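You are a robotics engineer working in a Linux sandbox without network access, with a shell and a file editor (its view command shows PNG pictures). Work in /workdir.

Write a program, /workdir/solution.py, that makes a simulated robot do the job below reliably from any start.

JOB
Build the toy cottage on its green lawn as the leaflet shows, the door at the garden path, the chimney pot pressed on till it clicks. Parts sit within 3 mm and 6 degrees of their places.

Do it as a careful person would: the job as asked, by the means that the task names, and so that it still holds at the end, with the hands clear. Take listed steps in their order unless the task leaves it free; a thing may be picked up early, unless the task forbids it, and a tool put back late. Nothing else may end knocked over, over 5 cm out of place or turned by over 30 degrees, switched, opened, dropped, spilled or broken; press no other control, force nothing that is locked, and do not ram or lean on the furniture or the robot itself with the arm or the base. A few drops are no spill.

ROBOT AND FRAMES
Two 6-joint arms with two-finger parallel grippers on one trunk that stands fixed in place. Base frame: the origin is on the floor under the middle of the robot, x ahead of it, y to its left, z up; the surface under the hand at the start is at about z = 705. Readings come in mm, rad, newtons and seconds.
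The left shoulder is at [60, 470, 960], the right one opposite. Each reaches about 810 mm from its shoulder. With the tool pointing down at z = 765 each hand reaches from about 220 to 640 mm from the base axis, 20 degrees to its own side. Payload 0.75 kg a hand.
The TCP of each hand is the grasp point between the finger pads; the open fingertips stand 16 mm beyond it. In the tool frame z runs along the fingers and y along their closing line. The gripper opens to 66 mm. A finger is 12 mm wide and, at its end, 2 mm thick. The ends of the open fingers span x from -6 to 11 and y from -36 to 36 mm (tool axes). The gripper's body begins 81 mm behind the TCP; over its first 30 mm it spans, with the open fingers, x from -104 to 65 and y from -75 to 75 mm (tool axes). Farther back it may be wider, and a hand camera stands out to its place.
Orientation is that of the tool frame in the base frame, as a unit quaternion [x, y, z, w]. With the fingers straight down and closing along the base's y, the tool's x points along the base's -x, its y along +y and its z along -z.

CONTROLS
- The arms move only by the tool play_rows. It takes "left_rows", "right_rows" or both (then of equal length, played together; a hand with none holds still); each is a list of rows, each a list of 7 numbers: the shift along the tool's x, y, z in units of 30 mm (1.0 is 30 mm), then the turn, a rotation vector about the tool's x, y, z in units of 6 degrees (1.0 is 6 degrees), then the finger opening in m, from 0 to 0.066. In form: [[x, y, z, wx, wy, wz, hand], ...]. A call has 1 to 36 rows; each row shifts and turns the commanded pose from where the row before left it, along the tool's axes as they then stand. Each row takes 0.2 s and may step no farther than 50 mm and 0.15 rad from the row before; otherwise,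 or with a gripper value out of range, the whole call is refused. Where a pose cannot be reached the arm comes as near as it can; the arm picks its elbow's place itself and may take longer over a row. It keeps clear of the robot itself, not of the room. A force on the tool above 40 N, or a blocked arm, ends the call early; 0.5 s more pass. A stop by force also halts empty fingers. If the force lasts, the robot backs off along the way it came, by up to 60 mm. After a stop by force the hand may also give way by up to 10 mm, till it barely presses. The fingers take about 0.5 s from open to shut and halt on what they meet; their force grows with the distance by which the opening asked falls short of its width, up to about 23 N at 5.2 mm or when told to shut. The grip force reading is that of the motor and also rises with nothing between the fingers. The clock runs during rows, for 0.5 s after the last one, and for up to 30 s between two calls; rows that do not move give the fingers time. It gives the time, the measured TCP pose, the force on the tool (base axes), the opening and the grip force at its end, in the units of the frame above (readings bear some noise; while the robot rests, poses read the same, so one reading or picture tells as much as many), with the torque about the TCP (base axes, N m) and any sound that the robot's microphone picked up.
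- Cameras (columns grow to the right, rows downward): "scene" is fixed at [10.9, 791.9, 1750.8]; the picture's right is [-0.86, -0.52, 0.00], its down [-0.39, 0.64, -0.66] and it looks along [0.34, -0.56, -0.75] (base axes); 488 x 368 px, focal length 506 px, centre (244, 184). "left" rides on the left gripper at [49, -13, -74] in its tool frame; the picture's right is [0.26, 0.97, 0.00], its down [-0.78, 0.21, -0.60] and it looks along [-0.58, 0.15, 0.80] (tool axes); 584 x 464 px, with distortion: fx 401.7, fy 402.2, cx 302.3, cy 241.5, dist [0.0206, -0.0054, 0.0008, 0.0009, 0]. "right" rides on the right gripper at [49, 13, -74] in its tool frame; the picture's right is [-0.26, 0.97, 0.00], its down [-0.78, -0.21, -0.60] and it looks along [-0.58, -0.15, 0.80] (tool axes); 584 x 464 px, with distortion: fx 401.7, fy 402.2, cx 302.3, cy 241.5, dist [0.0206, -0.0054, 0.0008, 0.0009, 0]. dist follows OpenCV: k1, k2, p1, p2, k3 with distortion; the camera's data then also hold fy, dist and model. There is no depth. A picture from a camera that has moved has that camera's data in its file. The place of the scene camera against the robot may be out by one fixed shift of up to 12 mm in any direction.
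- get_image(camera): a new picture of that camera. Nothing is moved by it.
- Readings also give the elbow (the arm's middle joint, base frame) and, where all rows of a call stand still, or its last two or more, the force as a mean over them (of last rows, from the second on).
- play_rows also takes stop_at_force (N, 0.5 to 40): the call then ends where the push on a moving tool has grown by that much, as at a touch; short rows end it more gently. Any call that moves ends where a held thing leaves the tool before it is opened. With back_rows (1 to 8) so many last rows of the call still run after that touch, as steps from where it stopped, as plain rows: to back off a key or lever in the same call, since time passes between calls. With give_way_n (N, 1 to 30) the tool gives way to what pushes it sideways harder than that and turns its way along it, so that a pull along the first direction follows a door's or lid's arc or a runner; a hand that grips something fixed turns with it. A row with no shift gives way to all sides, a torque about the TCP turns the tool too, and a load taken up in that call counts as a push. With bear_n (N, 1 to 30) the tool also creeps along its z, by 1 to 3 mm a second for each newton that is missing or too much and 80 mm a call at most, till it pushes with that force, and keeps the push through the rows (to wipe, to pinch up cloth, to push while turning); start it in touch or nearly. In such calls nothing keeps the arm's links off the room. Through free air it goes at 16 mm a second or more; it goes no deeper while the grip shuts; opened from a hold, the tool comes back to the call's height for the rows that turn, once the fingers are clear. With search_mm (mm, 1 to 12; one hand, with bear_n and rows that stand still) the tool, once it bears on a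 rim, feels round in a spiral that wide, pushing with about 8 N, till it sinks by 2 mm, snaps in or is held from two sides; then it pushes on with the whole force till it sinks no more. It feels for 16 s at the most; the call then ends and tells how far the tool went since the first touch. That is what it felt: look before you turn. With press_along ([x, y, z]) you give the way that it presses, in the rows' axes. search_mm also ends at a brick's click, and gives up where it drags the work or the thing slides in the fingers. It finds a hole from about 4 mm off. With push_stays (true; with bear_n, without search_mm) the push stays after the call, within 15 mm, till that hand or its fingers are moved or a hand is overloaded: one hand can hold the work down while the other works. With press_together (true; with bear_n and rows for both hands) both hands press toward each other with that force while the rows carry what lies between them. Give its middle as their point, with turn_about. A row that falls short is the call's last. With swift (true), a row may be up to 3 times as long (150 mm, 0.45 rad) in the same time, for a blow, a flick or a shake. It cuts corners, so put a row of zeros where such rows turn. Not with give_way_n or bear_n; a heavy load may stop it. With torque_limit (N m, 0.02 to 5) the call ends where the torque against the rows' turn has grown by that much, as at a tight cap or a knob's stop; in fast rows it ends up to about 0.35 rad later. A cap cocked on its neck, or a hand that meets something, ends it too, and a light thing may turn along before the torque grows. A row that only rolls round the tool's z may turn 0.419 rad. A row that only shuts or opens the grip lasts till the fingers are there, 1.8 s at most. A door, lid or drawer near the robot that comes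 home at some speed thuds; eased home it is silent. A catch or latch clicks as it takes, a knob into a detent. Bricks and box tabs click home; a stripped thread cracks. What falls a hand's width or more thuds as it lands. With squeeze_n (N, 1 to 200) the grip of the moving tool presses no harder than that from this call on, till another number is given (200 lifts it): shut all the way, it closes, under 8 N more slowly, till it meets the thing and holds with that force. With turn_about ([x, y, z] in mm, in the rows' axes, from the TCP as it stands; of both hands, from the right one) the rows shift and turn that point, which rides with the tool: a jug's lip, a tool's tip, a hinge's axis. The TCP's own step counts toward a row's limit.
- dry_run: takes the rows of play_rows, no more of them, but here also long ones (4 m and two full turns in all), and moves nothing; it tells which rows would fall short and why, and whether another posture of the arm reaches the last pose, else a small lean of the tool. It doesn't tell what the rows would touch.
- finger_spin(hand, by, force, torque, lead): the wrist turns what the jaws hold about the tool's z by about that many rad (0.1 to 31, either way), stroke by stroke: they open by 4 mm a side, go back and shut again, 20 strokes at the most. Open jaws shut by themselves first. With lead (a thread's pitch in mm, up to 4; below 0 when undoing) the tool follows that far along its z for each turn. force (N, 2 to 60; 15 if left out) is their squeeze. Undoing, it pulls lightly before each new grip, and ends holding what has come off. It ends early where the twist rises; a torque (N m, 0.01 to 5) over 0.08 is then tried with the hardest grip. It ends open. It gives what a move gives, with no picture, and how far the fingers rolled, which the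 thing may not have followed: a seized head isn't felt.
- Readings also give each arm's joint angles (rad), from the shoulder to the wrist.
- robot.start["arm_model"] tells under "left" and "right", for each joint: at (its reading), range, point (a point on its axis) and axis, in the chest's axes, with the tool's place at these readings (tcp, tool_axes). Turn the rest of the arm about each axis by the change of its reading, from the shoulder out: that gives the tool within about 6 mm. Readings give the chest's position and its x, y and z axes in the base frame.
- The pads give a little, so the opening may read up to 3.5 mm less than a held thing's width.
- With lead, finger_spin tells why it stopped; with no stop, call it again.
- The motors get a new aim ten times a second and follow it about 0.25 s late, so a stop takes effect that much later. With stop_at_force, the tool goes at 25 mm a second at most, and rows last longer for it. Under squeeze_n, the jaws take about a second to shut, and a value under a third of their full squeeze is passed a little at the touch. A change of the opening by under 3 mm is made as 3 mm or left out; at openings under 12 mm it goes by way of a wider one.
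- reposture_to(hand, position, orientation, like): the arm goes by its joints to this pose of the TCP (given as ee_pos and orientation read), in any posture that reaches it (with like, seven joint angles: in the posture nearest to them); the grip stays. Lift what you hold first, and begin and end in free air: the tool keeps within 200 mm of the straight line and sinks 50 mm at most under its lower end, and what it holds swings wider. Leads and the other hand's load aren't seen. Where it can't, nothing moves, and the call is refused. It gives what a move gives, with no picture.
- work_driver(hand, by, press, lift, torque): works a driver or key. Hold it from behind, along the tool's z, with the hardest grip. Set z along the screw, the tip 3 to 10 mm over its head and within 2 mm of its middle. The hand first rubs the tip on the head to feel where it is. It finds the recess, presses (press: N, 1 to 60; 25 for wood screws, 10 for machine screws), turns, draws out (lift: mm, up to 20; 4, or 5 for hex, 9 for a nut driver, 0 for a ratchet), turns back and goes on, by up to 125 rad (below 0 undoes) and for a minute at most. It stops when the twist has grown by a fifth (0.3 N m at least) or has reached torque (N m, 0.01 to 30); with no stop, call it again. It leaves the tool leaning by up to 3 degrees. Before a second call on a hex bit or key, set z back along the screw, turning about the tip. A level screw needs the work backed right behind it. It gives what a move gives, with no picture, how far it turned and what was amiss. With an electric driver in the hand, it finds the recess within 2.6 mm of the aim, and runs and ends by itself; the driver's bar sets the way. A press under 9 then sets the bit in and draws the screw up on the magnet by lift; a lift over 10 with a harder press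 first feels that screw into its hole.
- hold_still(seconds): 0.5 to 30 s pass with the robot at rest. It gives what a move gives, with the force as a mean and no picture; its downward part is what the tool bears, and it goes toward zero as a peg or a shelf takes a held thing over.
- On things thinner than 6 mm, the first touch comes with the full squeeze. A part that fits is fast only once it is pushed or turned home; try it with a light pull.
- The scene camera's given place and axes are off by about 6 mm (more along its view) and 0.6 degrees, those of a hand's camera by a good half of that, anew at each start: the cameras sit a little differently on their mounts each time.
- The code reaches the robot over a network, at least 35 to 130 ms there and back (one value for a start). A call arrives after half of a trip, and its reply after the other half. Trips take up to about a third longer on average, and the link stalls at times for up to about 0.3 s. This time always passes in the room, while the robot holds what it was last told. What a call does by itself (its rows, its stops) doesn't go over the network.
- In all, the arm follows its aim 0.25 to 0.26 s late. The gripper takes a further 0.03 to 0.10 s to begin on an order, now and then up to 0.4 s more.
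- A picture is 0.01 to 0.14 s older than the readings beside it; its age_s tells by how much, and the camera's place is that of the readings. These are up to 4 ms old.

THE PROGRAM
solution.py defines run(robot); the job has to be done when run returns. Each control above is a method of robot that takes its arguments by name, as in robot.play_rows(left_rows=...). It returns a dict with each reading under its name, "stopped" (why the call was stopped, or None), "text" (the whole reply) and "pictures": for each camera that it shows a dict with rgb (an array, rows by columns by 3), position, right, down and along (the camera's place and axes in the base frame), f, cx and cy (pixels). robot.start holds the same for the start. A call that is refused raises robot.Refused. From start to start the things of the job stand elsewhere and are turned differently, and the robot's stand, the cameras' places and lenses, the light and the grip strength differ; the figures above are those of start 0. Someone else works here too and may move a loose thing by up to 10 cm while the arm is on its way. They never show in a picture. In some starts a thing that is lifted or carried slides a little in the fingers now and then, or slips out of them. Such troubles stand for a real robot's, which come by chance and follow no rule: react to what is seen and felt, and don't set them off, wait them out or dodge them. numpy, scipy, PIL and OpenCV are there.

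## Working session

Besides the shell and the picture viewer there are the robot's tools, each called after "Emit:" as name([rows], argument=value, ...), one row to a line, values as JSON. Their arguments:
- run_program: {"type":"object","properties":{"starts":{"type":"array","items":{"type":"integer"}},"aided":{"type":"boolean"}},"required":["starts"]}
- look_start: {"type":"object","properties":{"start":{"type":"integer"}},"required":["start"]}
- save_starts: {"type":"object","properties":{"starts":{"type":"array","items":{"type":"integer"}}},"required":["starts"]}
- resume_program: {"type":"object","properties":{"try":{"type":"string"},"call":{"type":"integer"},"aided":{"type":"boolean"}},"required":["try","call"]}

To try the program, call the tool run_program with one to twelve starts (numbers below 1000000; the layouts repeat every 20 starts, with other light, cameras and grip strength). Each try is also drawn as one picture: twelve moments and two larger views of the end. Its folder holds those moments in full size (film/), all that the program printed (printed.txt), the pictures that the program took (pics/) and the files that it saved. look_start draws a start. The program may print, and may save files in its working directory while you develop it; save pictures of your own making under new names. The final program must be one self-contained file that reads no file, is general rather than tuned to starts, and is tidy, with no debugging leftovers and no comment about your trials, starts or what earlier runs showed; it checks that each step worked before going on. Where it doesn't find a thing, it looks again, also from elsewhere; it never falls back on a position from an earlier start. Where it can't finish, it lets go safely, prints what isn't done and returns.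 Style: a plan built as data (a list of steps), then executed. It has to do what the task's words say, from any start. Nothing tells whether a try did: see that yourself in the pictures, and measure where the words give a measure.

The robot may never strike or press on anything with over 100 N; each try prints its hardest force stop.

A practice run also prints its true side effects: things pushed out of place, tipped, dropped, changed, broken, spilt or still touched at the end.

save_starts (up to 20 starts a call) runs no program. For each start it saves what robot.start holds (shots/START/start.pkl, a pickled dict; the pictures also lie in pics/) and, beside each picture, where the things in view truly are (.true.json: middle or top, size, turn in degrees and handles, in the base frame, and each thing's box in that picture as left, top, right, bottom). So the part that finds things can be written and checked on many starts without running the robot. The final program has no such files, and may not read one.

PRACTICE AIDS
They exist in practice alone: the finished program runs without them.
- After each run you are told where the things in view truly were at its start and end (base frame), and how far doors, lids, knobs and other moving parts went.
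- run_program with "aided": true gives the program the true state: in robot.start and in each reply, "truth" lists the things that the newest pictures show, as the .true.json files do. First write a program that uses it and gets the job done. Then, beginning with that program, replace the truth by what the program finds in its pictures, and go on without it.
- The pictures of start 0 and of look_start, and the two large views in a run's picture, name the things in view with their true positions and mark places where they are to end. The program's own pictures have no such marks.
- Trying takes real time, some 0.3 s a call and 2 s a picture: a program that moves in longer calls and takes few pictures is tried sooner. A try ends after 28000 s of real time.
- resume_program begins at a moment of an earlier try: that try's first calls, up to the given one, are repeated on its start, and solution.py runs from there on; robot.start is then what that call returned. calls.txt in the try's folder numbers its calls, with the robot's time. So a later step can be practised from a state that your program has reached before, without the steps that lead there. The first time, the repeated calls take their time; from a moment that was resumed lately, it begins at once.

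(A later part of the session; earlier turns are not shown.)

```bash
cd /workdir && cat src/a_geometry.py src/b_colour.py src/c_world.py
```

```text
"""Builds the toy cottage with two soft arms, steered by their hand cameras.

One filter holds the poses of all parts and the calibration of both arms; each picture is matched,
edge by edge, against solid models of the parts. One hand works while the other one watches.
Lengths are in mm; a pose is a 4 x 4 matrix; a twist is a shift followed by a rotation vector.
"""
import itertools
from collections import namedtuple
from contextlib import contextmanager, suppress

import cv2
import numpy as np
from scipy.spatial import ConvexHull
from scipy.spatial.transform import Rotation

UP = np.array([0.0, 0.0, 1.0])
DOWNWARD = np.diag([-1.0, 1.0, -1.0, 1.0])
DEG = np.pi / 180
TABLE = 705.0


class Trouble(Exception):
    """A step did not work."""


class NoWay(Trouble):
    """An arm can't get to where it should."""


# ---------------------------------------------------------------- poses

def turn(vector):
    return cv2.Rodrigues(np.asarray(vector, float))[0]


def turn_vector(matrix):
    return Rotation.from_matrix(matrix).as_rotvec()


def pose(place=(0, 0, 0), rotation=None):
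    result = np.eye(4)
    result[:3, 3] = place
    if rotation is not None:
        result[:3, :3] = rotation
    return result


def shift(x=0.0, y=0.0, z=0.0):
    return pose((x, y, z))


def spin(x=0.0, y=0.0, z=0.0):
    return pose(rotation=turn((x, y, z)))


def about_y(angle):
    return np.array([[np.cos(angle), 0, np.sin(angle)], [0, 1, 0], [-np.sin(angle), 0, np.cos(angle)]])


def about_z(angle):
    return np.array([[np.cos(angle), -np.sin(angle), 0], [np.sin(angle), np.cos(angle), 0], [0, 0, 1]])


def inverse(frame):
    return pose(-frame[:3, :3].T @ frame[:3, 3], frame[:3, :3].T)


def apply(frame, points):
    return np.asarray(points, float) @ frame[:3, :3].T + frame[:3, 3]


def from_twist(twist):
    return pose(twist[:3], turn(twist[3:]))


def to_twist(frame):
    return np.r_[frame[:3, 3], turn_vector(frame[:3, :3])]


def adjoint(frame):
    """Maps a twist in the frame's own axes to one in its parent's."""
    result = np.zeros((6, 6))
    result[:3, :3] = result[3:, 3:] = frame[:3, :3]
    result[:3, 3:] = np.cross(frame[:3, 3], frame[:3, :3].T).T
    return result


def blend(first, second, share):
    step = turn_vector(second[:3, :3] @ first[:3, :3].T)
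    return pose(first[:3, 3] + share * (second[:3, 3] - first[:3, 3]), turn(share * step) @ first[:3, :3])


def gap(first, second):
    """The distance and the angle between two poses."""
    twist = to_twist(inverse(first) @ second)
    return np.linalg.norm(twist[:3]), np.linalg.norm(twist[3:])


def yaw_of(frame):
    return np.arctan2(frame[1, 0], frame[0, 0])


def unit(vector):
    return vector / np.maximum(np.linalg.norm(vector, axis=-1, keepdims=True), 1e-12)


# ---------------------------------------------------------------- shapes

class Solid:
    """A convex piece of one colour. Its outline is matched in pictures if it has a weight."""

    def __init__(self, points, colour, weight=1.0):
        self.points = np.asarray(points, float)
        self.colour, self.weight = colour, weight
        hull = ConvexHull(self.points)
        _, first, face = np.unique(np.round(hull.equations, 4) + 0.0, axis=0, return_index=True,
                                   return_inverse=True)
        self.planes = hull.equations[first]
        self.edges = [(*self.points[np.delete(hull.simplices[i], k)], hull.equations[i, :3], hull.equations[j, :3])
                      for i in range(len(face)) for k, j in enumerate(hull.neighbors[i])
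                      if i < j and face[i] != face[j]]


class Shape:
    """Solids that move as one."""

    def __init__(self, solids):
        self.solids = solids
        self.planes = np.vstack([s.planes for s in solids])
        self.starts = np.cumsum([0] + [len(s.planes) for s in solids[:-1]])
        self.colours = np.array([COLOURS.index(s.colour) for s in solids])
        self.weights = np.array([s.weight for s in solids])
        self.middles = np.array([s.points.mean(0) for s in solids])
        self.edges = np.array([e for s in solids for e in s.edges])
        self.owners = np.repeat(np.arange(len(solids)), [len(s.edges) for s in solids])
        self.points = np.vstack([s.points for s in solids])
        self.low, self.high = self.points.min(0), self.points.max(0)
        self.middle = (self.low + self.high) / 2
        self.radius = np.linalg.norm(self.points - self.middle, axis=1).max()
        beads = np.vstack([np.linspace(a, b, int(np.linalg.norm(b - a) / 4) + 2) for a, b in self.edges[:, :2]])
        self.beads = beads[np.unique(np.round(beads / 7), axis=0, return_index=True)[1]]

    def distances(self, points):
        """About how far each point lies outside the shape."""
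        return np.maximum.reduceat(self.planes[:, :3] @ points.T + self.planes[:, 3:], self.starts).min(0)

    def distance(self, other, placed, enough):
        """About how far another shape, placed so in this one's frame, is from it. It tells no more than enough."""
        least = enough
        if np.linalg.norm(apply(placed, other.middle) - self.middle) < self.radius + other.radius + enough:
            for one, beads in ((self, apply(placed, other.beads)), (other, apply(inverse(placed), self.beads))):
                beads = beads[((beads > one.low - enough) & (beads < one.high + enough)).all(1)]
                least = min(least, one.distances(beads).min()) if len(beads) else least
        return least

    def cast(self, origin, rays):
        """How far each unit ray goes before it meets the shape, and the colour that it meets."""
        far, colour = np.full(len(rays), np.inf), np.zeros(len(rays), int)
        to_middle = self.middle - origin
        near = np.flatnonzero(to_middle @ to_middle - np.maximum(rays @ to_middle, 0) ** 2 < self.radius ** 2)
        if len(near):
            slope = self.planes[:, :3] @ rays[near].T + 1e-12
            reach = -(self.planes[:, :3] @ origin + self.planes[:, 3])[:, None] / slope
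            enter = np.maximum.reduceat(np.where(slope < 0, reach, -np.inf), self.starts)
            leave = np.minimum.reduceat(np.where(slope > 0, reach, np.inf), self.starts)
            enter[(enter > leave) | (enter < 1)] = np.inf
            far[near], colour[near] = enter.min(0), self.colours[enter.argmin(0)]
        return far, colour

    def outline(self, eye, angle):
        """Points on the solids' outlines, about that angle apart as seen from the eye.

        Gives the points, the outward normals of their planes of sight, their colours and weights.
        """
        first, last, one, other = self.edges.transpose(1, 0, 2)
        sight = first - eye
        keep = ((sight * one).sum(1) * (sight * other).sum(1) < 0) & (self.weights[self.owners] > 0)
        first, last, owners = first[keep], last[keep], self.owners[keep]
        normals = unit(np.cross(first - eye, last - first))
        normals *= -np.sign(((self.middles[owners] - eye) * normals).sum(1))[:, None]
        span = np.linalg.norm(unit(first - eye) - unit(last - eye), axis=1) / angle
        counts = np.maximum(np.round(span), 1).astype(int)
        edge = np.repeat(np.arange(len(counts)), counts)
        share = (np.arange(len(edge)) - np.repeat(np.cumsum(counts) - counts, counts) + 0.5) / counts[edge]
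        points = first[edge] + share[:, None] * (last - first)[edge]
        weights = self.weights[owners] * np.minimum(span / counts, 1)
        return points, normals[edge], self.colours[owners][edge], weights[edge]


def box(xs, ys, zs):
    return np.array(list(itertools.product(xs, ys, zs)), float)


def disc(radius, heights, x=0.0, y=0.0, sides=24):
    angles = np.arange(sides) * 2 * np.pi / sides
    radius = radius * 2 / (1 + np.cos(np.pi / sides))
    return np.array([(x + radius * np.cos(a), y + radius * np.sin(a), z) for a in angles for z in heights])


def rounded(half_x, half_y, radius, heights):
    return np.vstack([disc(radius, heights, x * (half_x - radius), y * (half_y - radius), 20)
                      for x, y in CORNERS])


CORNERS = ((1, 1), (-1, 1), (-1, -1), (1, -1))


# ---------------------------------------------------------------- colours

# For each colour: its means of log(R/G), log(B/G) and log(brightness / that of the wood around),
# and their spreads.
COLOUR_MODEL = {
    "wood": [((0.10, -0.50, -0.05), (0.07, 0.09, 0.30)), ((0.20, -0.45, 0.0), (0.07, 0.09, 0.25)),
             ((0.24, -0.62, -0.6), (0.08, 0.12, 0.30))],
    "green": [((-0.50, -0.85, -0.2), (0.13, 0.15, 0.35)), ((-0.55, -1.1, -1.0), (0.16, 0.25, 0.5)),
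              ((-0.35, -0.6, 0.0), (0.08, 0.15, 0.3))],
    "brown": [((0.45, -0.55, -0.75), (0.11, 0.15, 0.35)), ((0.35, -0.32, -0.35), (0.08, 0.10, 0.25)),
              ((0.5, -0.6, -1.4), (0.16, 0.2, 0.4))],
    "white": [((0.02, -0.13, 0.2), (0.07, 0.10, 0.25)), ((0.10, -0.22, -0.15), (0.07, 0.08, 0.2))],
    "black": [((0.0, -0.12, -1.1), (0.08, 0.14, 0.45))],
    "blue": [((-0.65, 0.42, -0.5), (0.25, 0.15, 0.4)), ((-0.25, 0.2, -0.4), (0.15, 0.12, 0.4))],
    "yellow": [((0.2, -1.3, 0.0), (0.08, 0.28, 0.35))],
    "red": [((1.0, -0.18, -0.45), (0.2, 0.13, 0.35)), ((0.5, -0.05, 0.1), (0.17, 0.08, 0.3))],
    "orange": [((0.55, -1.1, -0.1), (0.11, 0.25, 0.4))],
    "other": [((0.0, -0.4, -0.4), (1.2, 1.2, 1.5))],
}
COLOURS = list(COLOUR_MODEL)
COLOUR_LOW, COLOUR_HIGH, COLOUR_BINS = np.array([-1.4, -2.2, -2.4]), np.array([1.6, 1.0, 1.2]), (100, 80, 24)


def colour_table():
    """The chance of each colour, over a grid of colour features."""
    grid = np.stack(np.meshgrid(*[low + (np.arange(n) + 0.5) * (high - low) / n for low, high, n
                                  in zip(COLOUR_LOW, COLOUR_HIGH, COLOUR_BINS)], indexing="ij"), -1)
    table = np.stack([np.mean([(1 + (((grid - mean) / spread) ** 2).sum(-1) / 8) ** -5.5 / np.prod(spread)
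                               for mean, spread in modes], 0) for modes in COLOUR_MODEL.values()], -1)
    return (table / table.sum(-1, keepdims=True)).reshape(-1, len(COLOURS)).astype(np.float32)


COLOUR_TABLE = colour_table()


def colour_features(rgb):
    logs = np.log(np.maximum(rgb, 0) + 3)
    return np.stack([logs[..., 0] - logs[..., 1], logs[..., 2] - logs[..., 1],
                     np.log(np.maximum(rgb, 0) @ np.float32([0.4, 0.45, 0.15]) + 3)], -1)


class Picture:
    """An undistorted picture with the means to read colours and edges from it."""

    def __init__(self, data):
        self.rgb = np.asarray(data["rgb"], np.float32)
        self.focal = np.array([data["f"], data.get("fy", data["f"])])
        self.centre = np.array([data["cx"], data["cy"]])
        self.size = np.array(self.rgb.shape[1::-1])
        if "dist" in data:
            lens = np.array([[self.focal[0], 0, self.centre[0]], [0, self.focal[1], self.centre[1]], [0, 0, 1]])
            maps = cv2.initUndistortRectifyMap(lens, np.asarray(data["dist"], float), None, lens,
                                               tuple(map(int, self.size)), cv2.CV_32FC1)
            self.rgb = cv2.remap(self.rgb, *maps, cv2.INTER_CUBIC, borderMode=cv2.BORDER_REPLICATE)
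        axes = np.column_stack([data["right"], data["down"], data["along"]])
        self.given = pose(data["position"], Rotation.from_matrix(axes).as_matrix())
        self.smooth = cv2.GaussianBlur(self.rgb, (0, 0), 1.2)
        self.tint = np.array([0.0, 0.0, 4.6])

    def wood_tint(self):
        """How the features of the table's wood differ from their usual values, if the picture shows enough of it."""
        features = colour_features(self.smooth[::6, ::6])
        rays = self.rays(6 * np.indices(features.shape[:2])[::-1].transpose(1, 2, 0)) @ self.given[:3, :3].T
        ground = self.given[:3, 3] + rays * (TABLE - self.given[2, 3]) / np.minimum(rays[..., 2:], -1e-3)
        wood = features[(np.abs(ground[..., :2] - (480, 0)) < (220, 560)).all(-1)
                        & (np.abs(features[..., :2] - (0.13, -0.525)) < (0.23, 0.325)).all(-1)]
        if len(wood) < 400:
            return None
        return np.median(wood[wood[:, 2] > np.percentile(wood[:, 2], 90) - 0.7], 0) - (0.12, -0.43, -0.05)

    def cells(self, rgb):
        """The rows of the colour table for these RGB values."""
        cell = (colour_features(rgb) - self.tint - COLOUR_LOW) / (COLOUR_HIGH - COLOUR_LOW) * COLOUR_BINS
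        return np.ravel_multi_index(tuple(np.moveaxis(cell.astype(int), -1, 0)), COLOUR_BINS, mode="clip")

    def chances(self):
        return COLOUR_TABLE[self.cells(self.smooth)]

    def project(self, points):
        return points[..., :2] / np.maximum(points[..., 2:], 1e-3) * self.focal + self.centre

    def rays(self, pixels):
        flat = (np.asarray(pixels, float) - self.centre) / self.focal
        return unit(np.concatenate([flat, np.ones_like(flat[..., :1])], -1))

    def holds(self, pixels, margin=6):
        return ((pixels > margin) & (pixels < self.size - 1 - margin)).all(-1)

    def find_edges(self, pixels, normals, inner, outer, reach, keep=3):
        """For each outline point, the offsets along its normal of the edges that suit it best, and how well."""
        steps = np.arange(-reach - 4, reach + 5)
        lines = pixels[:, None] + steps[:, None] * normals[:, None]
        along = normals[:, None, ::-1] * (1, -1)
        profile = np.mean([cv2.remap(self.rgb, (lines + k * along).astype(np.float32), None, cv2.INTER_LINEAR,
                                     borderMode=cv2.BORDER_REPLICATE) for k in (-2, -1, 0, 1, 2)], 0)
        calm = cv2.GaussianBlur(profile, (5, 1), 0.8)
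        slope = np.linalg.norm(calm[:, 2:] - calm[:, :-2], axis=2)
        before, here, after = slope[:, 2:-4], slope[:, 3:-3], slope[:, 4:-2]
        offsets = steps[4:-4] + np.clip((before - after) / (2 * (before - 2 * here + after) - 1e-6), -0.5, 0.5)
        cells = self.cells(cv2.blur(profile, (3, 1)))
        inside, outside = cells[:, 1:-7], cells[:, 7:-1]
        own = COLOUR_TABLE[inside, inner[:, None]] - COLOUR_TABLE[outside, inner[:, None]]
        behind = COLOUR_TABLE[outside, outer[:, None]] - COLOUR_TABLE[inside, outer[:, None]]
        suits = np.clip(own, 0, 1) ** 0.5 * (0.7 + 0.3 * np.clip(behind, -1, 1))
        contrast = here / (calm[:, 4:-4].mean(2) + 15)
        suits *= np.clip(contrast / 0.12 - 0.3, 0, 1) * (here >= before) * (here > after) * self.holds(lines[:, 4:-4], 4)
        best = np.argsort(-suits, axis=1)[:, :keep]
        return np.take_along_axis(offsets, best, 1), np.take_along_axis(suits, best, 1)


# ---------------------------------------------------------------- what is known of the room

Outline = namedtuple("Outline", "pixels normals inner outer weights blur per_twist owners")
Match = namedtuple("Match", "share count")


def spreads(across, upward, tilt, yaw):
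    """The uncertainty of a pose, from mm and degrees."""
    return np.array([across, across, upward, tilt * DEG, tilt * DEG, yaw * DEG])


class Body:
    """A rigid thing whose pose on its parent is known with some uncertainty."""

    def __init__(self, world, name, parent, local, spread, shape=None):
        self.world, self.name, self.parent, self.local, self.shape = world, name, parent, local, shape
        self.slot = world.add(self, spread)

    def root(self):
        return self if self.parent is None else self.parent.root()

    def placed(self):
        return self.local if self.parent is None else self.parent.placed() @ self.local

    def response(self):
        """The twist of the body, in the base frame, for each unit of error in the world's state."""
        result = np.zeros((6, len(self.world.covariance))) if self.parent is None else self.parent.response()
        result[:, self.slot] += adjoint(self.placed())
        return result

    def correct(self, error):
        self.local = self.local @ from_twist(error)

    def loosen(self, spread, about=np.eye(4)):
        """Allows for the body having moved by about that much, in the given frame on it."""
        moved = adjoint(about) * spread
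        self.world.covariance[self.slot, self.slot] += moved @ moved.T

    def put(self, parent, local, spread, about=np.eye(4)):
        """Replaces what is known of the body."""
        self.parent, self.local = parent, local
        self.world.covariance[self.slot] = 0
        self.world.covariance[:, self.slot] = 0
        self.loosen(spread, about)

    def hang_on(self, parent):
        """Lets the body ride on another one from now on, where it is."""
        placed = self.placed()
        change = np.eye(len(self.world.covariance))
        change[self.slot] = adjoint(inverse(placed)) @ (self.response() - (parent.response() if parent else 0))
        self.world.covariance = change @ self.world.covariance @ change.T
        self.parent, self.local = parent, inverse(parent.placed()) @ placed if parent else placed

    def tie(self, other, about, target, spread):
        """Takes in that a frame on the body lies at the target, a pose that rides on the other body."""
        back = inverse(self.placed() @ about)
        response = self.response() - (other.response() if other else 0)
        self.world.measure(adjoint(back) @ response, to_twist(back @ target), spread)

    def doubt(self, other, about=np.eye(4)):
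        """The standard deviations of the pose of a frame on the body, relative to another body."""
        response = adjoint(inverse(self.placed() @ about)) @ (self.response() - other.response())
        return np.sqrt(np.maximum(np.diag(response @ self.world.covariance @ response.T), 0))


class World:
    """A Kalman filter over all bodies, corrected by the outlines that pictures show."""

    POINT_SPACING = 5.0
    POINTS_ALIKE = 8.0

    def __init__(self):
        self.bodies = []
        self.covariance = np.zeros((0, 0))
        self.random = np.random.default_rng(0)

    def add(self, body, spread):
        size = len(self.covariance)
        slot = slice(size, size + len(spread))
        self.covariance = np.pad(self.covariance, (0, len(spread)))
        self.covariance[slot, slot] = np.diag(np.square(spread))
        self.bodies.append(body)
        return slot

    def snapshot(self):
        return [(body.parent, body.local) for body in self.bodies], self.covariance.copy()

    def restore(self, snapshot):
        for body, (parent, local) in zip(self.bodies, snapshot[0]):
            body.parent, body.local = parent, local
        self.covariance = snapshot[1].copy()

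    def correct(self, error):
        for body in self.bodies:
            body.correct(error[body.slot])

    def measure(self, response, residual, spread):
        """Takes in a linear measurement of the state's error."""
        cross = self.covariance @ response.T
        gain = cross @ np.linalg.inv(response @ cross + np.diag(np.square(spread)))
        self.correct(gain @ residual)
        self.covariance = self.covariance - gain @ cross.T

    def cast(self, origin, rays, without=()):
        far, colour = np.full(len(rays), np.inf), np.zeros(len(rays), int)
        for body in self.bodies:
            if body.shape and body not in without:
                back = inverse(body.placed())
                its_far, its_colour = body.shape.cast(apply(back, origin), rays @ back[:3, :3].T)
                colour = np.where(its_far < far, its_colour, colour)
                far = np.minimum(far, its_far)
        return far, colour

    def outline(self, picture, camera, bodies, without=()):
        """The points of the bodies' outlines at which the picture should show a change of colour."""
        view = camera.placed()
        eye, axes = view[:3, 3], view[:3, :3]
        pieces = []
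        for number, body in enumerate(bodies):
            placed = body.placed()
            points, normals, colours, weights = body.shape.outline(apply(inverse(placed), eye),
                                                                   self.POINT_SPACING / picture.focal[0])
            pieces.append(((apply(placed, points) - eye) @ axes, normals @ placed[:3, :3].T @ axes, colours,
                           weights, np.full(len(points), number)))
        points, normals, inner, weights, owners = map(np.concatenate, zip(*pieces))
        pixels, normals = picture.project(points), unit(normals[:, :2])
        keep = np.flatnonzero((points[:, 2] > 15) & picture.holds(pixels))
        sides = np.vstack([pixels[keep] + side * normals[keep] for side in (-0.02, -2.0, 2.5)])
        far, colour = (a.reshape(3, -1) for a in self.cast(eye, picture.rays(sides) @ axes.T, without))
        distance = np.linalg.norm(points[keep], axis=1)
        seen = ((far[0] > distance - 1.5) & (colour[0] == inner[keep]) & (colour[1] == inner[keep])
                & (colour[2] != inner[keep]) & (far[2] > distance - 10))
        keep, outer = keep[seen], colour[2][seen]
        points, normals, owners = points[keep], normals[keep], owners[keep]
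        depth = points[:, 2:]
        pull = normals * picture.focal / depth
        pull = np.hstack([pull, -(pull * points[:, :2]).sum(1, keepdims=True) / depth]) @ axes.T
        per_twist = np.hstack([pull, np.cross(points @ axes.T + eye, pull)])
        blur = np.hypot(0.45, 0.15 * picture.focal[0] / depth[:, 0])
        return Outline(pixels[keep], normals, inner[keep], outer, weights[keep], blur, per_twist, owners)

    def response(self, outline, camera, bodies):
        """How many pixels each point of the outline moves for each unit of error in the state."""
        result, of_camera = np.zeros((len(outline.owners), len(self.covariance))), camera.response()
        for number, body in enumerate(bodies):
            result[outline.owners == number] = outline.per_twist[outline.owners == number] @ (body.response() - of_camera)
        return result

    def insight(self, picture, camera, bodies, frame):
        """For each body, the information on its twist in this frame that a picture would give."""
        outline = self.outline(picture, camera, bodies)
        rows = outline.per_twist @ adjoint(frame) * (np.sqrt(outline.weights / self.POINTS_ALIKE) / outline.blur)[:, None]
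        return np.array([rows[outline.owners == k].T @ rows[outline.owners == k] for k in range(len(bodies))])

    def match(self, picture, camera, bodies, without=()):
        """Corrects the state by a picture, and tells for each body how well its outline fits."""
        before = self.snapshot()
        values, vectors = np.linalg.eigh(self.covariance)
        root = vectors * np.sqrt(np.maximum(values, 0))
        state = np.zeros(len(root))
        for reach in (1.0, 0.25, 0.0):
            outline = self.outline(picture, camera, bodies, without)
            if len(outline.pixels) < 8:
                self.restore(before)
                return {body: Match(0.0, 0.0) for body in bodies}
            response = self.response(outline, camera, bodies) @ root
            doubt = reach * np.minimum(np.linalg.norm(response, axis=1), 25)
            offsets, suits = picture.find_edges(outline.pixels, outline.normals, outline.inner, outline.outer,
                                                int(2.5 * np.percentile(doubt, 95)) + 4)
            offsets = offsets + (response @ state)[:, None]
            state, information = self.settle(outline, response, offsets, suits, doubt, state, reach == 1.0)
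            self.restore(before)
            self.correct(root @ state)
        self.covariance = root @ np.linalg.solve(np.eye(len(root)) + information, root.T)
        near = np.abs(offsets - (response @ state)[:, None]) < 1.0 + outline.blur[:, None]
        fits = (near & (suits > 0.2)).any(1) * outline.weights
        self.debug = (outline, fits, state)
        counts = [outline.weights[outline.owners == k].sum() for k in range(len(bodies))]
        return {body: Match(fits[outline.owners == k].sum() / max(counts[k], 1e-6), counts[k])
                for k, body in enumerate(bodies)}

    def settle(self, outline, response, offsets, suits, doubt, state, widely):
        """The whitened state that best lays the outline on the edges found, and the information gained."""
        values, vectors = np.linalg.eigh(response.T @ response)
        basis = vectors[:, values > 0.5]
        reduced = response @ basis
        offsets = offsets - (response @ state - reduced @ (basis.T @ state))[:, None]
        weights = outline.weights / self.POINTS_ALIKE

        def likeness(guess, width):
            return suits * np.exp(-0.5 * ((offsets - (guess @ reduced.T)[..., None]) / width[:, None]) ** 2)

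        def score(guess, width):
            return np.log(0.08 + likeness(guess, width).sum(-1)) @ weights - 0.5 * (guess ** 2).sum(-1)

        guesses = [basis.T @ state]
        if widely and np.percentile(doubt, 90) > 2.5:
            draws = self.random.normal(size=(400, basis.shape[1]))
            order = np.argsort(-score(draws, np.hypot(1.0, 0.4 * doubt)) - 0.4 * (draws ** 2).sum(1))
            guesses += list(draws[order[:7]])
        results = []
        for number, guess in enumerate(guesses):
            for share in (1.0, 0.7, 0.5, 0.35, 0.25, 0.17, 0.1, 0.05, 0.0, 0.0, 0.0)[2 if number else 0:]:
                width = np.hypot(1.6 * outline.blur, share * doubt)
                like = likeness(guess, width)
                like /= 0.08 + like.sum(1, keepdims=True)
                strength = weights * (1.6 / width) ** 2
                information = (reduced.T * (strength * like.sum(1))) @ reduced
                guess = np.linalg.solve(np.eye(len(guess)) + information,
                                        reduced.T @ (strength * (like * offsets).sum(1)))
            results.append((score(guess, width), guess, information))
        _, guess, information = max(results, key=lambda result: result[0])
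        return basis @ guess, basis @ information @ basis.T
```

```bash
cd /workdir && cat src/c_z_search.py src/d_shapes.py src/e_arm.py
```

```text
Find = namedtuple("Find", "score placed")


class Search:
    """Finds where a shape would explain those colours of a picture that nothing known explains."""

    STRIDE = 2

    def __init__(self, world, picture, camera, without):
        self.picture, self.view = picture, camera.placed()
        self.eye = self.view[:3, 3]
        chances = picture.chances()[::self.STRIDE, ::self.STRIDE]
        pixels = np.indices(chances.shape[:2])[::-1].reshape(2, -1).T * self.STRIDE
        far, colour = world.cast(self.eye, self.rays(pixels), without)
        known = (np.isfinite(far) & (colour != COLOURS.index("wood"))).reshape(chances.shape[:2])
        self.open = ~known * (1 - chances[..., COLOURS.index("black")])
        self.chances = chances * ~known[..., None]

    def rays(self, pixels):
        return self.picture.rays(pixels) @ self.view[:3, :3].T

    def pixels(self, points):
        return self.picture.project((points - self.eye) @ self.view[:3, :3])

    def seeds(self, colour, height):
        """Points at that height, behind the patches of the colour, the largest first."""
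        patches = cv2.morphologyEx(np.uint8(self.chances[..., colour] > 0.5), cv2.MORPH_OPEN, np.ones((2, 2)))
        _, _, stats, middles = cv2.connectedComponentsWithStats(patches)
        rays = self.rays(middles[1:][np.argsort(-stats[1:, cv2.CC_STAT_AREA])] * self.STRIDE)
        rays = rays[rays[:, 2] < -0.2]
        return self.eye + rays * (height - self.eye[2]) / rays[:, 2:]

    def template(self, shape, placed, key):
        """Points that sample the shape's picture and a rim around it, their colours, and what each counts for."""
        corners = self.pixels(apply(placed, shape.points))
        pitch = min(np.sqrt(np.prod(np.ptp(corners, axis=0) + 4) / 500), max(5.0, np.ptp(corners, axis=0).max() / 70))
        grid = np.stack(np.meshgrid(*map(np.arange, corners.min(0) - 2 * pitch, corners.max(0) + 3 * pitch,
                                         [pitch] * 2)), -1)
        rays, back = self.rays(grid.reshape(-1, 2)), inverse(placed)
        far, colours = shape.cast(apply(back, self.eye), rays @ back[:3, :3].T)
        inside = np.isfinite(far)
        used = cv2.dilate(np.uint8(inside.reshape(grid.shape[:2])), np.ones((3, 3))).ravel() > 0
        far = np.where(inside, far, np.linalg.norm(apply(placed, shape.middle) - self.eye))
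        colours = np.where(inside, colours, key)
        counts = np.where(inside, 1.0, -0.7) / np.sqrt(np.bincount(colours, inside)[colours] + 1)
        return (self.eye + rays * far[:, None])[used], colours[used], counts[used] / max(counts[inside].sum(), 1)

    def slide(self, shape, placed, key, span, blurred=None):
        """The best fit among level shifts of up to the span. On a blurred picture only the inside counts."""
        points, colours, counts = self.template(shape, placed, key)
        steps = np.linspace(-span, span, 5 if blurred is None else 9)
        shifts = box(steps, steps, (0,))
        pixels = self.pixels(points + shifts[:, None])
        shown = self.picture.holds(pixels, 1)
        columns, rows = np.moveaxis((pixels / self.STRIDE + 0.5).astype(int) * shown[..., None], -1, 0)
        areas = np.maximum(counts, 0)
        if blurred is None:
            scores = shown * self.chances[rows, columns, colours] @ counts - 0.2 * shown * self.open[rows, columns] @ areas
        else:
            scores = shown * blurred[rows, columns, colours] @ areas
        return Find(scores.max(), pose(shifts[scores.argmax()]) @ placed)

    def places(self, shape, colour, rest, turns, allowed):
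        """The best fits, the very best first. The shape lies as at rest, but shifted and turned."""
        key = COLOURS.index(colour)
        anchor = apply(rest, shape.middles[shape.colours == key].mean(0))
        span, rough, found = 0.4 * shape.radius, [], []
        blurred = cv2.GaussianBlur(self.chances, (0, 0),
                                   span / 8 * self.picture.focal[0] / (self.eye[2] - anchor[2]) / self.STRIDE)
        for seed in [seed for seed in self.seeds(key, anchor[2]) if allowed(seed)][:6]:
            fits = [self.slide(shape, pose(seed, about_z(yaw)) @ pose(-anchor) @ rest, key, span, blurred)
                    for yaw in np.arange(0, 360 / turns, 15) * DEG]
            rough += sorted(fits, key=lambda fit: -fit.score)[:3]
        for fit in sorted(rough, key=lambda fit: -fit.score)[:9]:
            for step in (1 / 4, 1 / 8, 1 / 20):
                middle = pose(apply(fit.placed, shape.middle))
                fit = max((self.slide(shape, middle @ spin(z=way * step * 26 * DEG) @ inverse(middle) @ fit.placed, key,
                                      step * span) for way in (-1, 0, 1)), key=lambda fit: fit.score)
            found.append(fit)
        return sorted(found, key=lambda fit: -fit.score)


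# ---------------------------------------------------------------- the parts and the hands

SOCKET_DEPTH, POST_HEIGHT, PANEL_HEIGHT, CHIMNEY_HEIGHT, TRAY_FLOOR = 16.0, 99.0, 75.0, 73.3, 6.0
SOCKET = np.array([55.0, 40.0])
POST_SLOTS = [shift(95, y, TRAY_FLOOR) for y in (-78, -26, 26, 78)]
PANEL_SLOTS = [shift(-45, y, TRAY_FLOOR) for y in (-81, -27, 27, 81)]


def tray_shape(holders=()):
    rims = [box((-150, 150), (way * 122, way * 130), (0, 14)) for way in (1, -1)]
    rims += [box((way * 142, way * 150), (-130, 130), (0, 14)) for way in (1, -1)]
    floor = box((-150, 150), (-130, 130), (0, TRAY_FLOOR))
    return Shape([Solid(points, "wood", 0) for points in (floor, *rims, *holders)])


def rack_shape():
    return tray_shape([box((72, 118), (-106, 106), (TRAY_FLOOR, 22))]
                      + [apply(slot, box((-25, 25), (-9, 9), (0, 13))) for slot in PANEL_SLOTS])


def lawn_shape():
    paint = (0, 0.05)
    daisies = ((72.6, -71.6), (42, -68.1), (-44.1, -71.6), (-76.8, -68.3))
    return Shape([Solid(rounded(95, 85, 12, (-22, 0)), "green", 0.5),
                  Solid(box((-42, 42), (-34, 34), paint), "wood"),
                  Solid(box((-15.5, 15.5), (-84.3, -34), paint), "white")]
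                 + [Solid(disc(4.3, paint, x, y, 12), "white") for x, y in daisies])


def post_shape(half=10.0, groove=3.0, core=5.0, bevel=1.8):
    bar = np.vstack([box((groove, half), (groove, half), (bevel, POST_HEIGHT - bevel)),
                     box((groove + bevel, half - bevel), (groove + bevel, half - bevel), (0, POST_HEIGHT))])
    return Shape([Solid(box((-core, core), (-core, core), (0, POST_HEIGHT)), "brown")]
                 + [Solid(bar * (x, y, 1), "brown") for x, y in CORNERS])


def panel_shape(length, colour):
    return Shape([Solid(box((-length / 2, length / 2), (-2.5, 2.5), (0, PANEL_HEIGHT)), colour)])


def roof_shape(half=82.0, wide=64.9, ridge=57.3, eave=9.6, thick=4.5, stack=13.85, top=73.3, peg=2.75, tip=82.0, bx=78.5, by=60.5, bz=8.0, gx=70.0):
    inward = thick * unit(np.array([0, eave - ridge, -wide]))
    slope = np.vstack([box((-half, half), (0,), (ridge, ridge - thick)), box((-half, half), (wide,), (eave,)),
                       box((-half, half), (wide,), (eave,)) + inward])
    gable = np.vstack([box((-gx, gx), (0,), (ridge - thick,)), box((-gx, gx), (-by + 2, by - 2), (bz,))])
    return Shape([Solid(slope, "red"), Solid(slope * (1, -1, 1), "red"), Solid(gable, "white", 0),
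                  Solid(box((-bx, bx), (-by, by), (0, bz)), "wood", 0),
                  Solid(box((-stack, stack), (-stack, stack), (30, top)), "white"),
                  Solid(np.vstack([disc(peg, (top, tip - 1.5), sides=12), disc(peg - 1.4, (tip,), sides=12)]), "wood", 0.5)])


def pot_shape(body=8.9, rim=10.0, neck=20.0, top=24.0, bevel=0.5):
    return Shape([Solid(np.vstack([disc(body - bevel, (0,)), disc(body, (bevel, neck))]), "orange"),
                  Solid(np.vstack([disc(rim - bevel, (neck, top)), disc(rim, (neck + bevel, top - bevel))]), "orange")])


def finger_shape(side):
    root = box((-17.0, 18.8), (4.6, 21.9), (-30,))
    blade = np.vstack([box((-0.5, 9.5), (0, 1.7), (16.1,)), root])
    heel = np.vstack([root + (0, 0, 0.5), box((-24, 28), (7, 28), (-48, -56)), box((-18, 20), (8, 28), (-80,))])
    return Shape([Solid(blade * (1, side, 1), "black"), Solid(heel * (1, side, 1), "black", 0)])


def palm_shape():
    block = [(x, y, z) for x, z in ((-90, -92), (-106, -112), (-66, -137), (-50, -112)) for y in (-23, 23)]
    return Shape([Solid(points, "black", 0) for points in (
        box((-16, 24), (-73, 73), (-78, -105)), block, box((-55, 24), (-22, 22), (-105, -140)),
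        box((-28, 28), (-28, 28), (-140, -200)), box((24, 66), (-35, 35), (-66, -111)))])


# ---------------------------------------------------------------- the arms

class Chain:
    """The joints of one arm: waist, shoulder, elbow, forearm roll, wrist pitch and wrist roll."""

    JOINTS = [0, 1, 3, 4, 5, 6]
    THICKNESS = 42.0

    def __init__(self, model, chest):
        self.signs = np.where([1, 0, 0, 1, 0, 1], -np.sign(model["axis"][0][2]), 1)
        points, angles = np.array(model["point"])[self.JOINTS], self.own(model["at"])
        self.limits = np.array(model["range"])[self.JOINTS]
        self.shoulder = points[1] + chest
        upper = about_z(angles[0]) @ (points[2] - points[1])
        self.bend = np.arctan2(upper[0], upper[2]) - angles[1]
        self.upper, self.fore, self.hand = np.linalg.norm([upper, points[4] - points[2], model["tcp"] - points[4]],
                                                          axis=1)

    def own(self, readings):
        """The six joint angles, counted the same way on both arms."""
        return np.array(readings)[self.JOINTS] * self.signs

    def links(self, angles):
        """The tool's pose, and a point on the axis of each joint and that axis."""
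        waist = about_z(-angles[0])
        fore = waist @ about_y(angles[1] + angles[2])
        hand = fore @ about_z(-angles[3]) @ about_y(angles[4])
        elbow = self.shoulder + self.upper * (waist @ about_y(angles[1] + self.bend))[:, 2]
        wrist = elbow + self.fore * fore[:, 2]
        return (pose(wrist + self.hand * hand[:, 2], hand @ about_z(-angles[5])),
                np.array([self.shoulder, self.shoulder, elbow, wrist, wrist, wrist]),
                np.array([-UP, waist[:, 1], waist[:, 1], -fore[:, 2], hand[:, 1], -hand[:, 2]]))

    def tool(self, angles):
        return self.links(angles)[0]

    def beads(self, angles):
        """Points along the upper arm and the forearm."""
        _, points, _ = self.links(angles)
        return np.vstack([np.linspace(points[1], points[2], 4)[2:], np.linspace(points[2], points[3], 7)[1:]])

    def rates(self, angles, frame):
        """The twist of the hand, in this frame, for a turn of each joint."""
        _, points, axes = self.links(angles)
        return adjoint(inverse(frame)) @ np.hstack([np.cross(points, axes), axes]).T

    def stretch(self, tool):
        """By how much the arm could be longer than it has to be for this pose of the tool."""
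        return self.upper + self.fore - np.linalg.norm(tool[:3, 3] - self.hand * tool[:3, 2] - self.shoulder)

    def postures(self, tool):
        """The joint angles for a pose of the tool, with the wrist bent one way and the other."""
        wrist = tool[:3, 3] - self.hand * tool[:3, 2] - self.shoulder
        span = min(np.linalg.norm(wrist), self.upper + self.fore - 1e-6)
        slope, waist = np.arctan2(np.hypot(*wrist[:2]), wrist[2]), -np.arctan2(wrist[1], wrist[0])
        upper, fore = (np.arccos(np.clip((span ** 2 + a ** 2 - b ** 2) / (2 * span * a), -1, 1))
                       for a, b in ((self.upper, self.fore), (self.fore, self.upper)))
        shoulder = slope - upper - self.bend
        rest = (about_z(-waist) @ about_y(slope + fore)).T @ tool[:3, :3]
        return np.array([(waist, shoulder, slope + fore - shoulder, -np.arctan2(way * rest[1, 2], way * rest[0, 2]),
                          way * np.arccos(np.clip(rest[2, 2], -1, 1)), -np.arctan2(way * rest[2, 1], -way * rest[2, 0]))
                         for way in (1, -1)])

    def nearest(self, tool, angles):
        postures = angles + (self.postures(tool) - angles + np.pi) % (2 * np.pi) - np.pi
        return postures[np.abs(postures - angles).sum(1).argmin()]

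    def slack(self, angles):
        """The least distance of a joint from its limits."""
        return min((angles - self.limits[:, 0]).min(), (self.limits[:, 1] - angles).min())

    def awkwardness(self, angles):
        """Grows near a straight elbow, a straight wrist and the joints' limits, and with a twisted forearm."""
        straight = max(0.0, 1 - self.stretch(self.tool(angles)) / 40)
        return (2 * straight ** 2 + 2 * max(0.0, 1 - abs(angles[4]) / 0.6) ** 2
                + 2 * max(0.0, 1 - self.slack(angles) / 0.35) ** 2 + 0.25 * angles[3] ** 2 + 0.3 * (angles[4] < 0))

    def loads(self, angles):
        """About how hard the arm's weight turns each joint, as a share of the most."""
        tool, points, axes = self.links(angles)
        weights = np.array([points[2], points[3], tool[:3, 3] - 110 * tool[:3, 2] - 8 * tool[:3, 0]])
        borne = np.array([[1, 1, 1], [1, 1, 1], [0, 1, 1], [0, 0, 1], [0, 0, 1], [0, 0, 1]])
        levers = (np.cross(weights - points[:, None], -UP) * axes[:, None]).sum(2)
        return (levers * borne).sum(1) / (1, 1500, 700, 90, 90, 90)


class Arm(Body):
    """One arm, as the pose of its tool. Its state is the error of its joint readings.

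    That error has a fixed part, a part that grows with the load, and a part that wanders as the joints move.
    """

    FIXED = np.array([15, 20, 20, 45, 25, 25]) * 1e-3
    LOADED = np.array([0, 12, 12, 12, 12, 0]) * 1e-3
    WANDERING = np.array([2.5, 2.5, 2.5, 4, 4, 4]) * 1e-3
    WANDERING_SPAN = 0.4
    LAG = np.array([[2, -3, 0, 3, 1, 3], [-2, -5, -5, -3, -4, -3]]) * 1e-3
    LAG_LOADED = np.array([[0, -2, 0, -3, -3, 0], [0, -48, -6, -3, -3, 0]]) * 1e-3
    COMPLIANCE = np.array([4.5, 3.5, 2.5, 6, 4, 6]) * 1e-6

    def __init__(self, world, side, start):
        super().__init__(world, side, None, np.zeros(18), np.r_[self.FIXED, self.LOADED, self.WANDERING], palm_shape())
        self.chain = Chain(start["arm_model"][side], np.array(start["chest position"]))
        self.angles = self.chain.own(start[f"{side}_joint angles"])
        self.opening, self.squeeze, self.force = 0.0, 0.0, np.zeros(3)
        self.tints = []
        self.picture = self.develop(start["pictures"][side])
        self.mounts = [inverse(self.reported(start)) @ self.picture.given]
        self.camera = Body(world, "camera", self, self.mounts[0], np.r_[2.5, 2.5, 3.5, np.full(3, 0.4 * DEG)])
        self.fingers = [Body(world, "finger", self, np.eye(4), spreads(0.1, 0.1, 0.05, 0.05), finger_shape(way))
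                        for way in (1, -1)]
        self.read(start)
        self.aim, self.asked = self.angles, 66.0
        self.learnt, self.drift = np.zeros((2, 6)), np.zeros(6)
        self.held = None

    def develop(self, data):
        """Makes a picture ready. The first few ones tell the camera's colour cast and brightness."""
        picture = Picture(data)
        tint = picture.wood_tint() if len(self.tints) < 5 else None
        if tint is not None:
            self.tints.append(tint)
        if self.tints:
            picture.tint = np.median(self.tints, 0)
        return picture

    def reported(self, reply):
        return pose(reply[f"{self.name}_ee_pos"], Rotation.from_quat(reply[f"{self.name}_orientation"]).as_matrix())

    def read(self, reply):
        angles = self.chain.own(reply[f"{self.name}_joint angles"])
        tool = self.chain.tool(angles)
        weights = 1 / np.repeat([0.12, 1.1e-3], 3)
        rates = self.chain.rates(angles, tool) * weights[:, None]
        miss = to_twist(inverse(tool) @ self.reported(reply)) * weights
        self.note(angles + np.linalg.solve(rates.T @ rates + np.eye(6) / 0.6e-3 ** 2, rates.T @ miss))
        opening = reply[f"{self.name}_opening"]
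        for way, finger in zip((1, -1), self.fingers):
            finger.local = shift(y=way * (opening - self.opening) / 2) @ finger.local
        self.opening, self.squeeze = opening, reply[f"{self.name}_gripper_force"]
        self.force = np.array(reply[f"{self.name}_ft_force"])

    def expose(self, data):
        """Takes in a new picture, whose camera place tells where the joints have crept since the last reading."""
        self.picture = self.develop(data)
        self.mounts.append(inverse(self.chain.tool(self.angles)) @ self.picture.given)
        first = self.mounts[0]
        mount = first @ from_twist(np.median([to_twist(inverse(first) @ mount) for mount in self.mounts[-15:]], 0))
        self.note(self.chain.nearest(self.picture.given @ inverse(mount), self.angles))

    def note(self, angles):
        """Takes in a new reading of the joints."""
        kept = np.exp(-np.linalg.norm(angles - self.angles) / self.WANDERING_SPAN)
        slot = slice(self.slot.start + 12, self.slot.stop)
        self.world.covariance[slot] *= kept
        self.world.covariance[:, slot] *= kept
        self.world.covariance[slot, slot] += np.diag((1 - kept ** 2) * self.WANDERING ** 2)
        self.local = self.local * np.repeat([1, 1, kept], 6)
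        self.angles, self.load = angles, self.chain.loads(angles)

    def pieces(self, opening):
        """The shapes of the hand at this opening, each with its pose on the tool and the room that it wants."""
        return [(self.shape, np.eye(4), 4.0)] + [(finger.shape, shift(y=way * opening / 2), 0.0)
                                                 for way, finger in zip((1, -1), self.fingers)]

    def true_angles(self):
        return self.angles + self.local[:6] + self.local[6:12] * self.load + self.local[12:]

    def error_at(self, angles):
        """What the true angles will exceed the readings by, in about this posture."""
        kept = np.exp(-np.linalg.norm(angles - self.true_angles()) / self.WANDERING_SPAN)
        return self.local[:6] + self.local[6:12] * self.chain.loads(angles) + kept * self.local[12:]

    @contextmanager
    def imagined(self, posture):
        """Has the arm stand in this posture, in thought."""
        angles = self.angles
        self.angles = angles + posture - self.true_angles()
        try:
            yield
        finally:
            self.angles = angles

    def postures(self, tool):
        """The postures that give this pose of the tool and leave the joints room, each with its awkwardness."""
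        if self.chain.stretch(tool) < 8:
            return []
        return [(posture, self.chain.awkwardness(posture)) for posture in self.chain.postures(tool)
                if self.chain.slack(posture) > 0.1 and abs(posture[4]) > 0.25]

    def lags(self, angles):
        """How far the command has to lie beyond a joint to move it forward, and to move it back."""
        return self.LAG + self.LAG_LOADED * self.chain.loads(angles) + self.learnt + self.drift

    def learn(self, before):
        """Corrects the lags by how far the joints stayed behind their command on their way from these angles."""
        forward, back = surplus = np.clip(self.aim - self.angles - self.lags(self.angles), -0.01, 0.01)
        went_forward = (self.angles - before > 1.5e-3) | (forward > 0)
        went_back = ((self.angles - before < -1.5e-3) | (back < 0)) & ~went_forward
        surplus = surplus * (went_forward, went_back)
        self.learnt += 0.1 * surplus
        self.drift += 0.35 * surplus.sum(0)

    def placed(self):
        return self.chain.tool(self.true_angles())

    def response(self):
        twists = self.chain.rates(self.true_angles(), np.eye(4))
        result = np.zeros((6, len(self.world.covariance)))
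        result[:, self.slot] = np.hstack([twists, twists * self.load, twists])
        return result

    def correct(self, error):
        self.local = self.local + error
```

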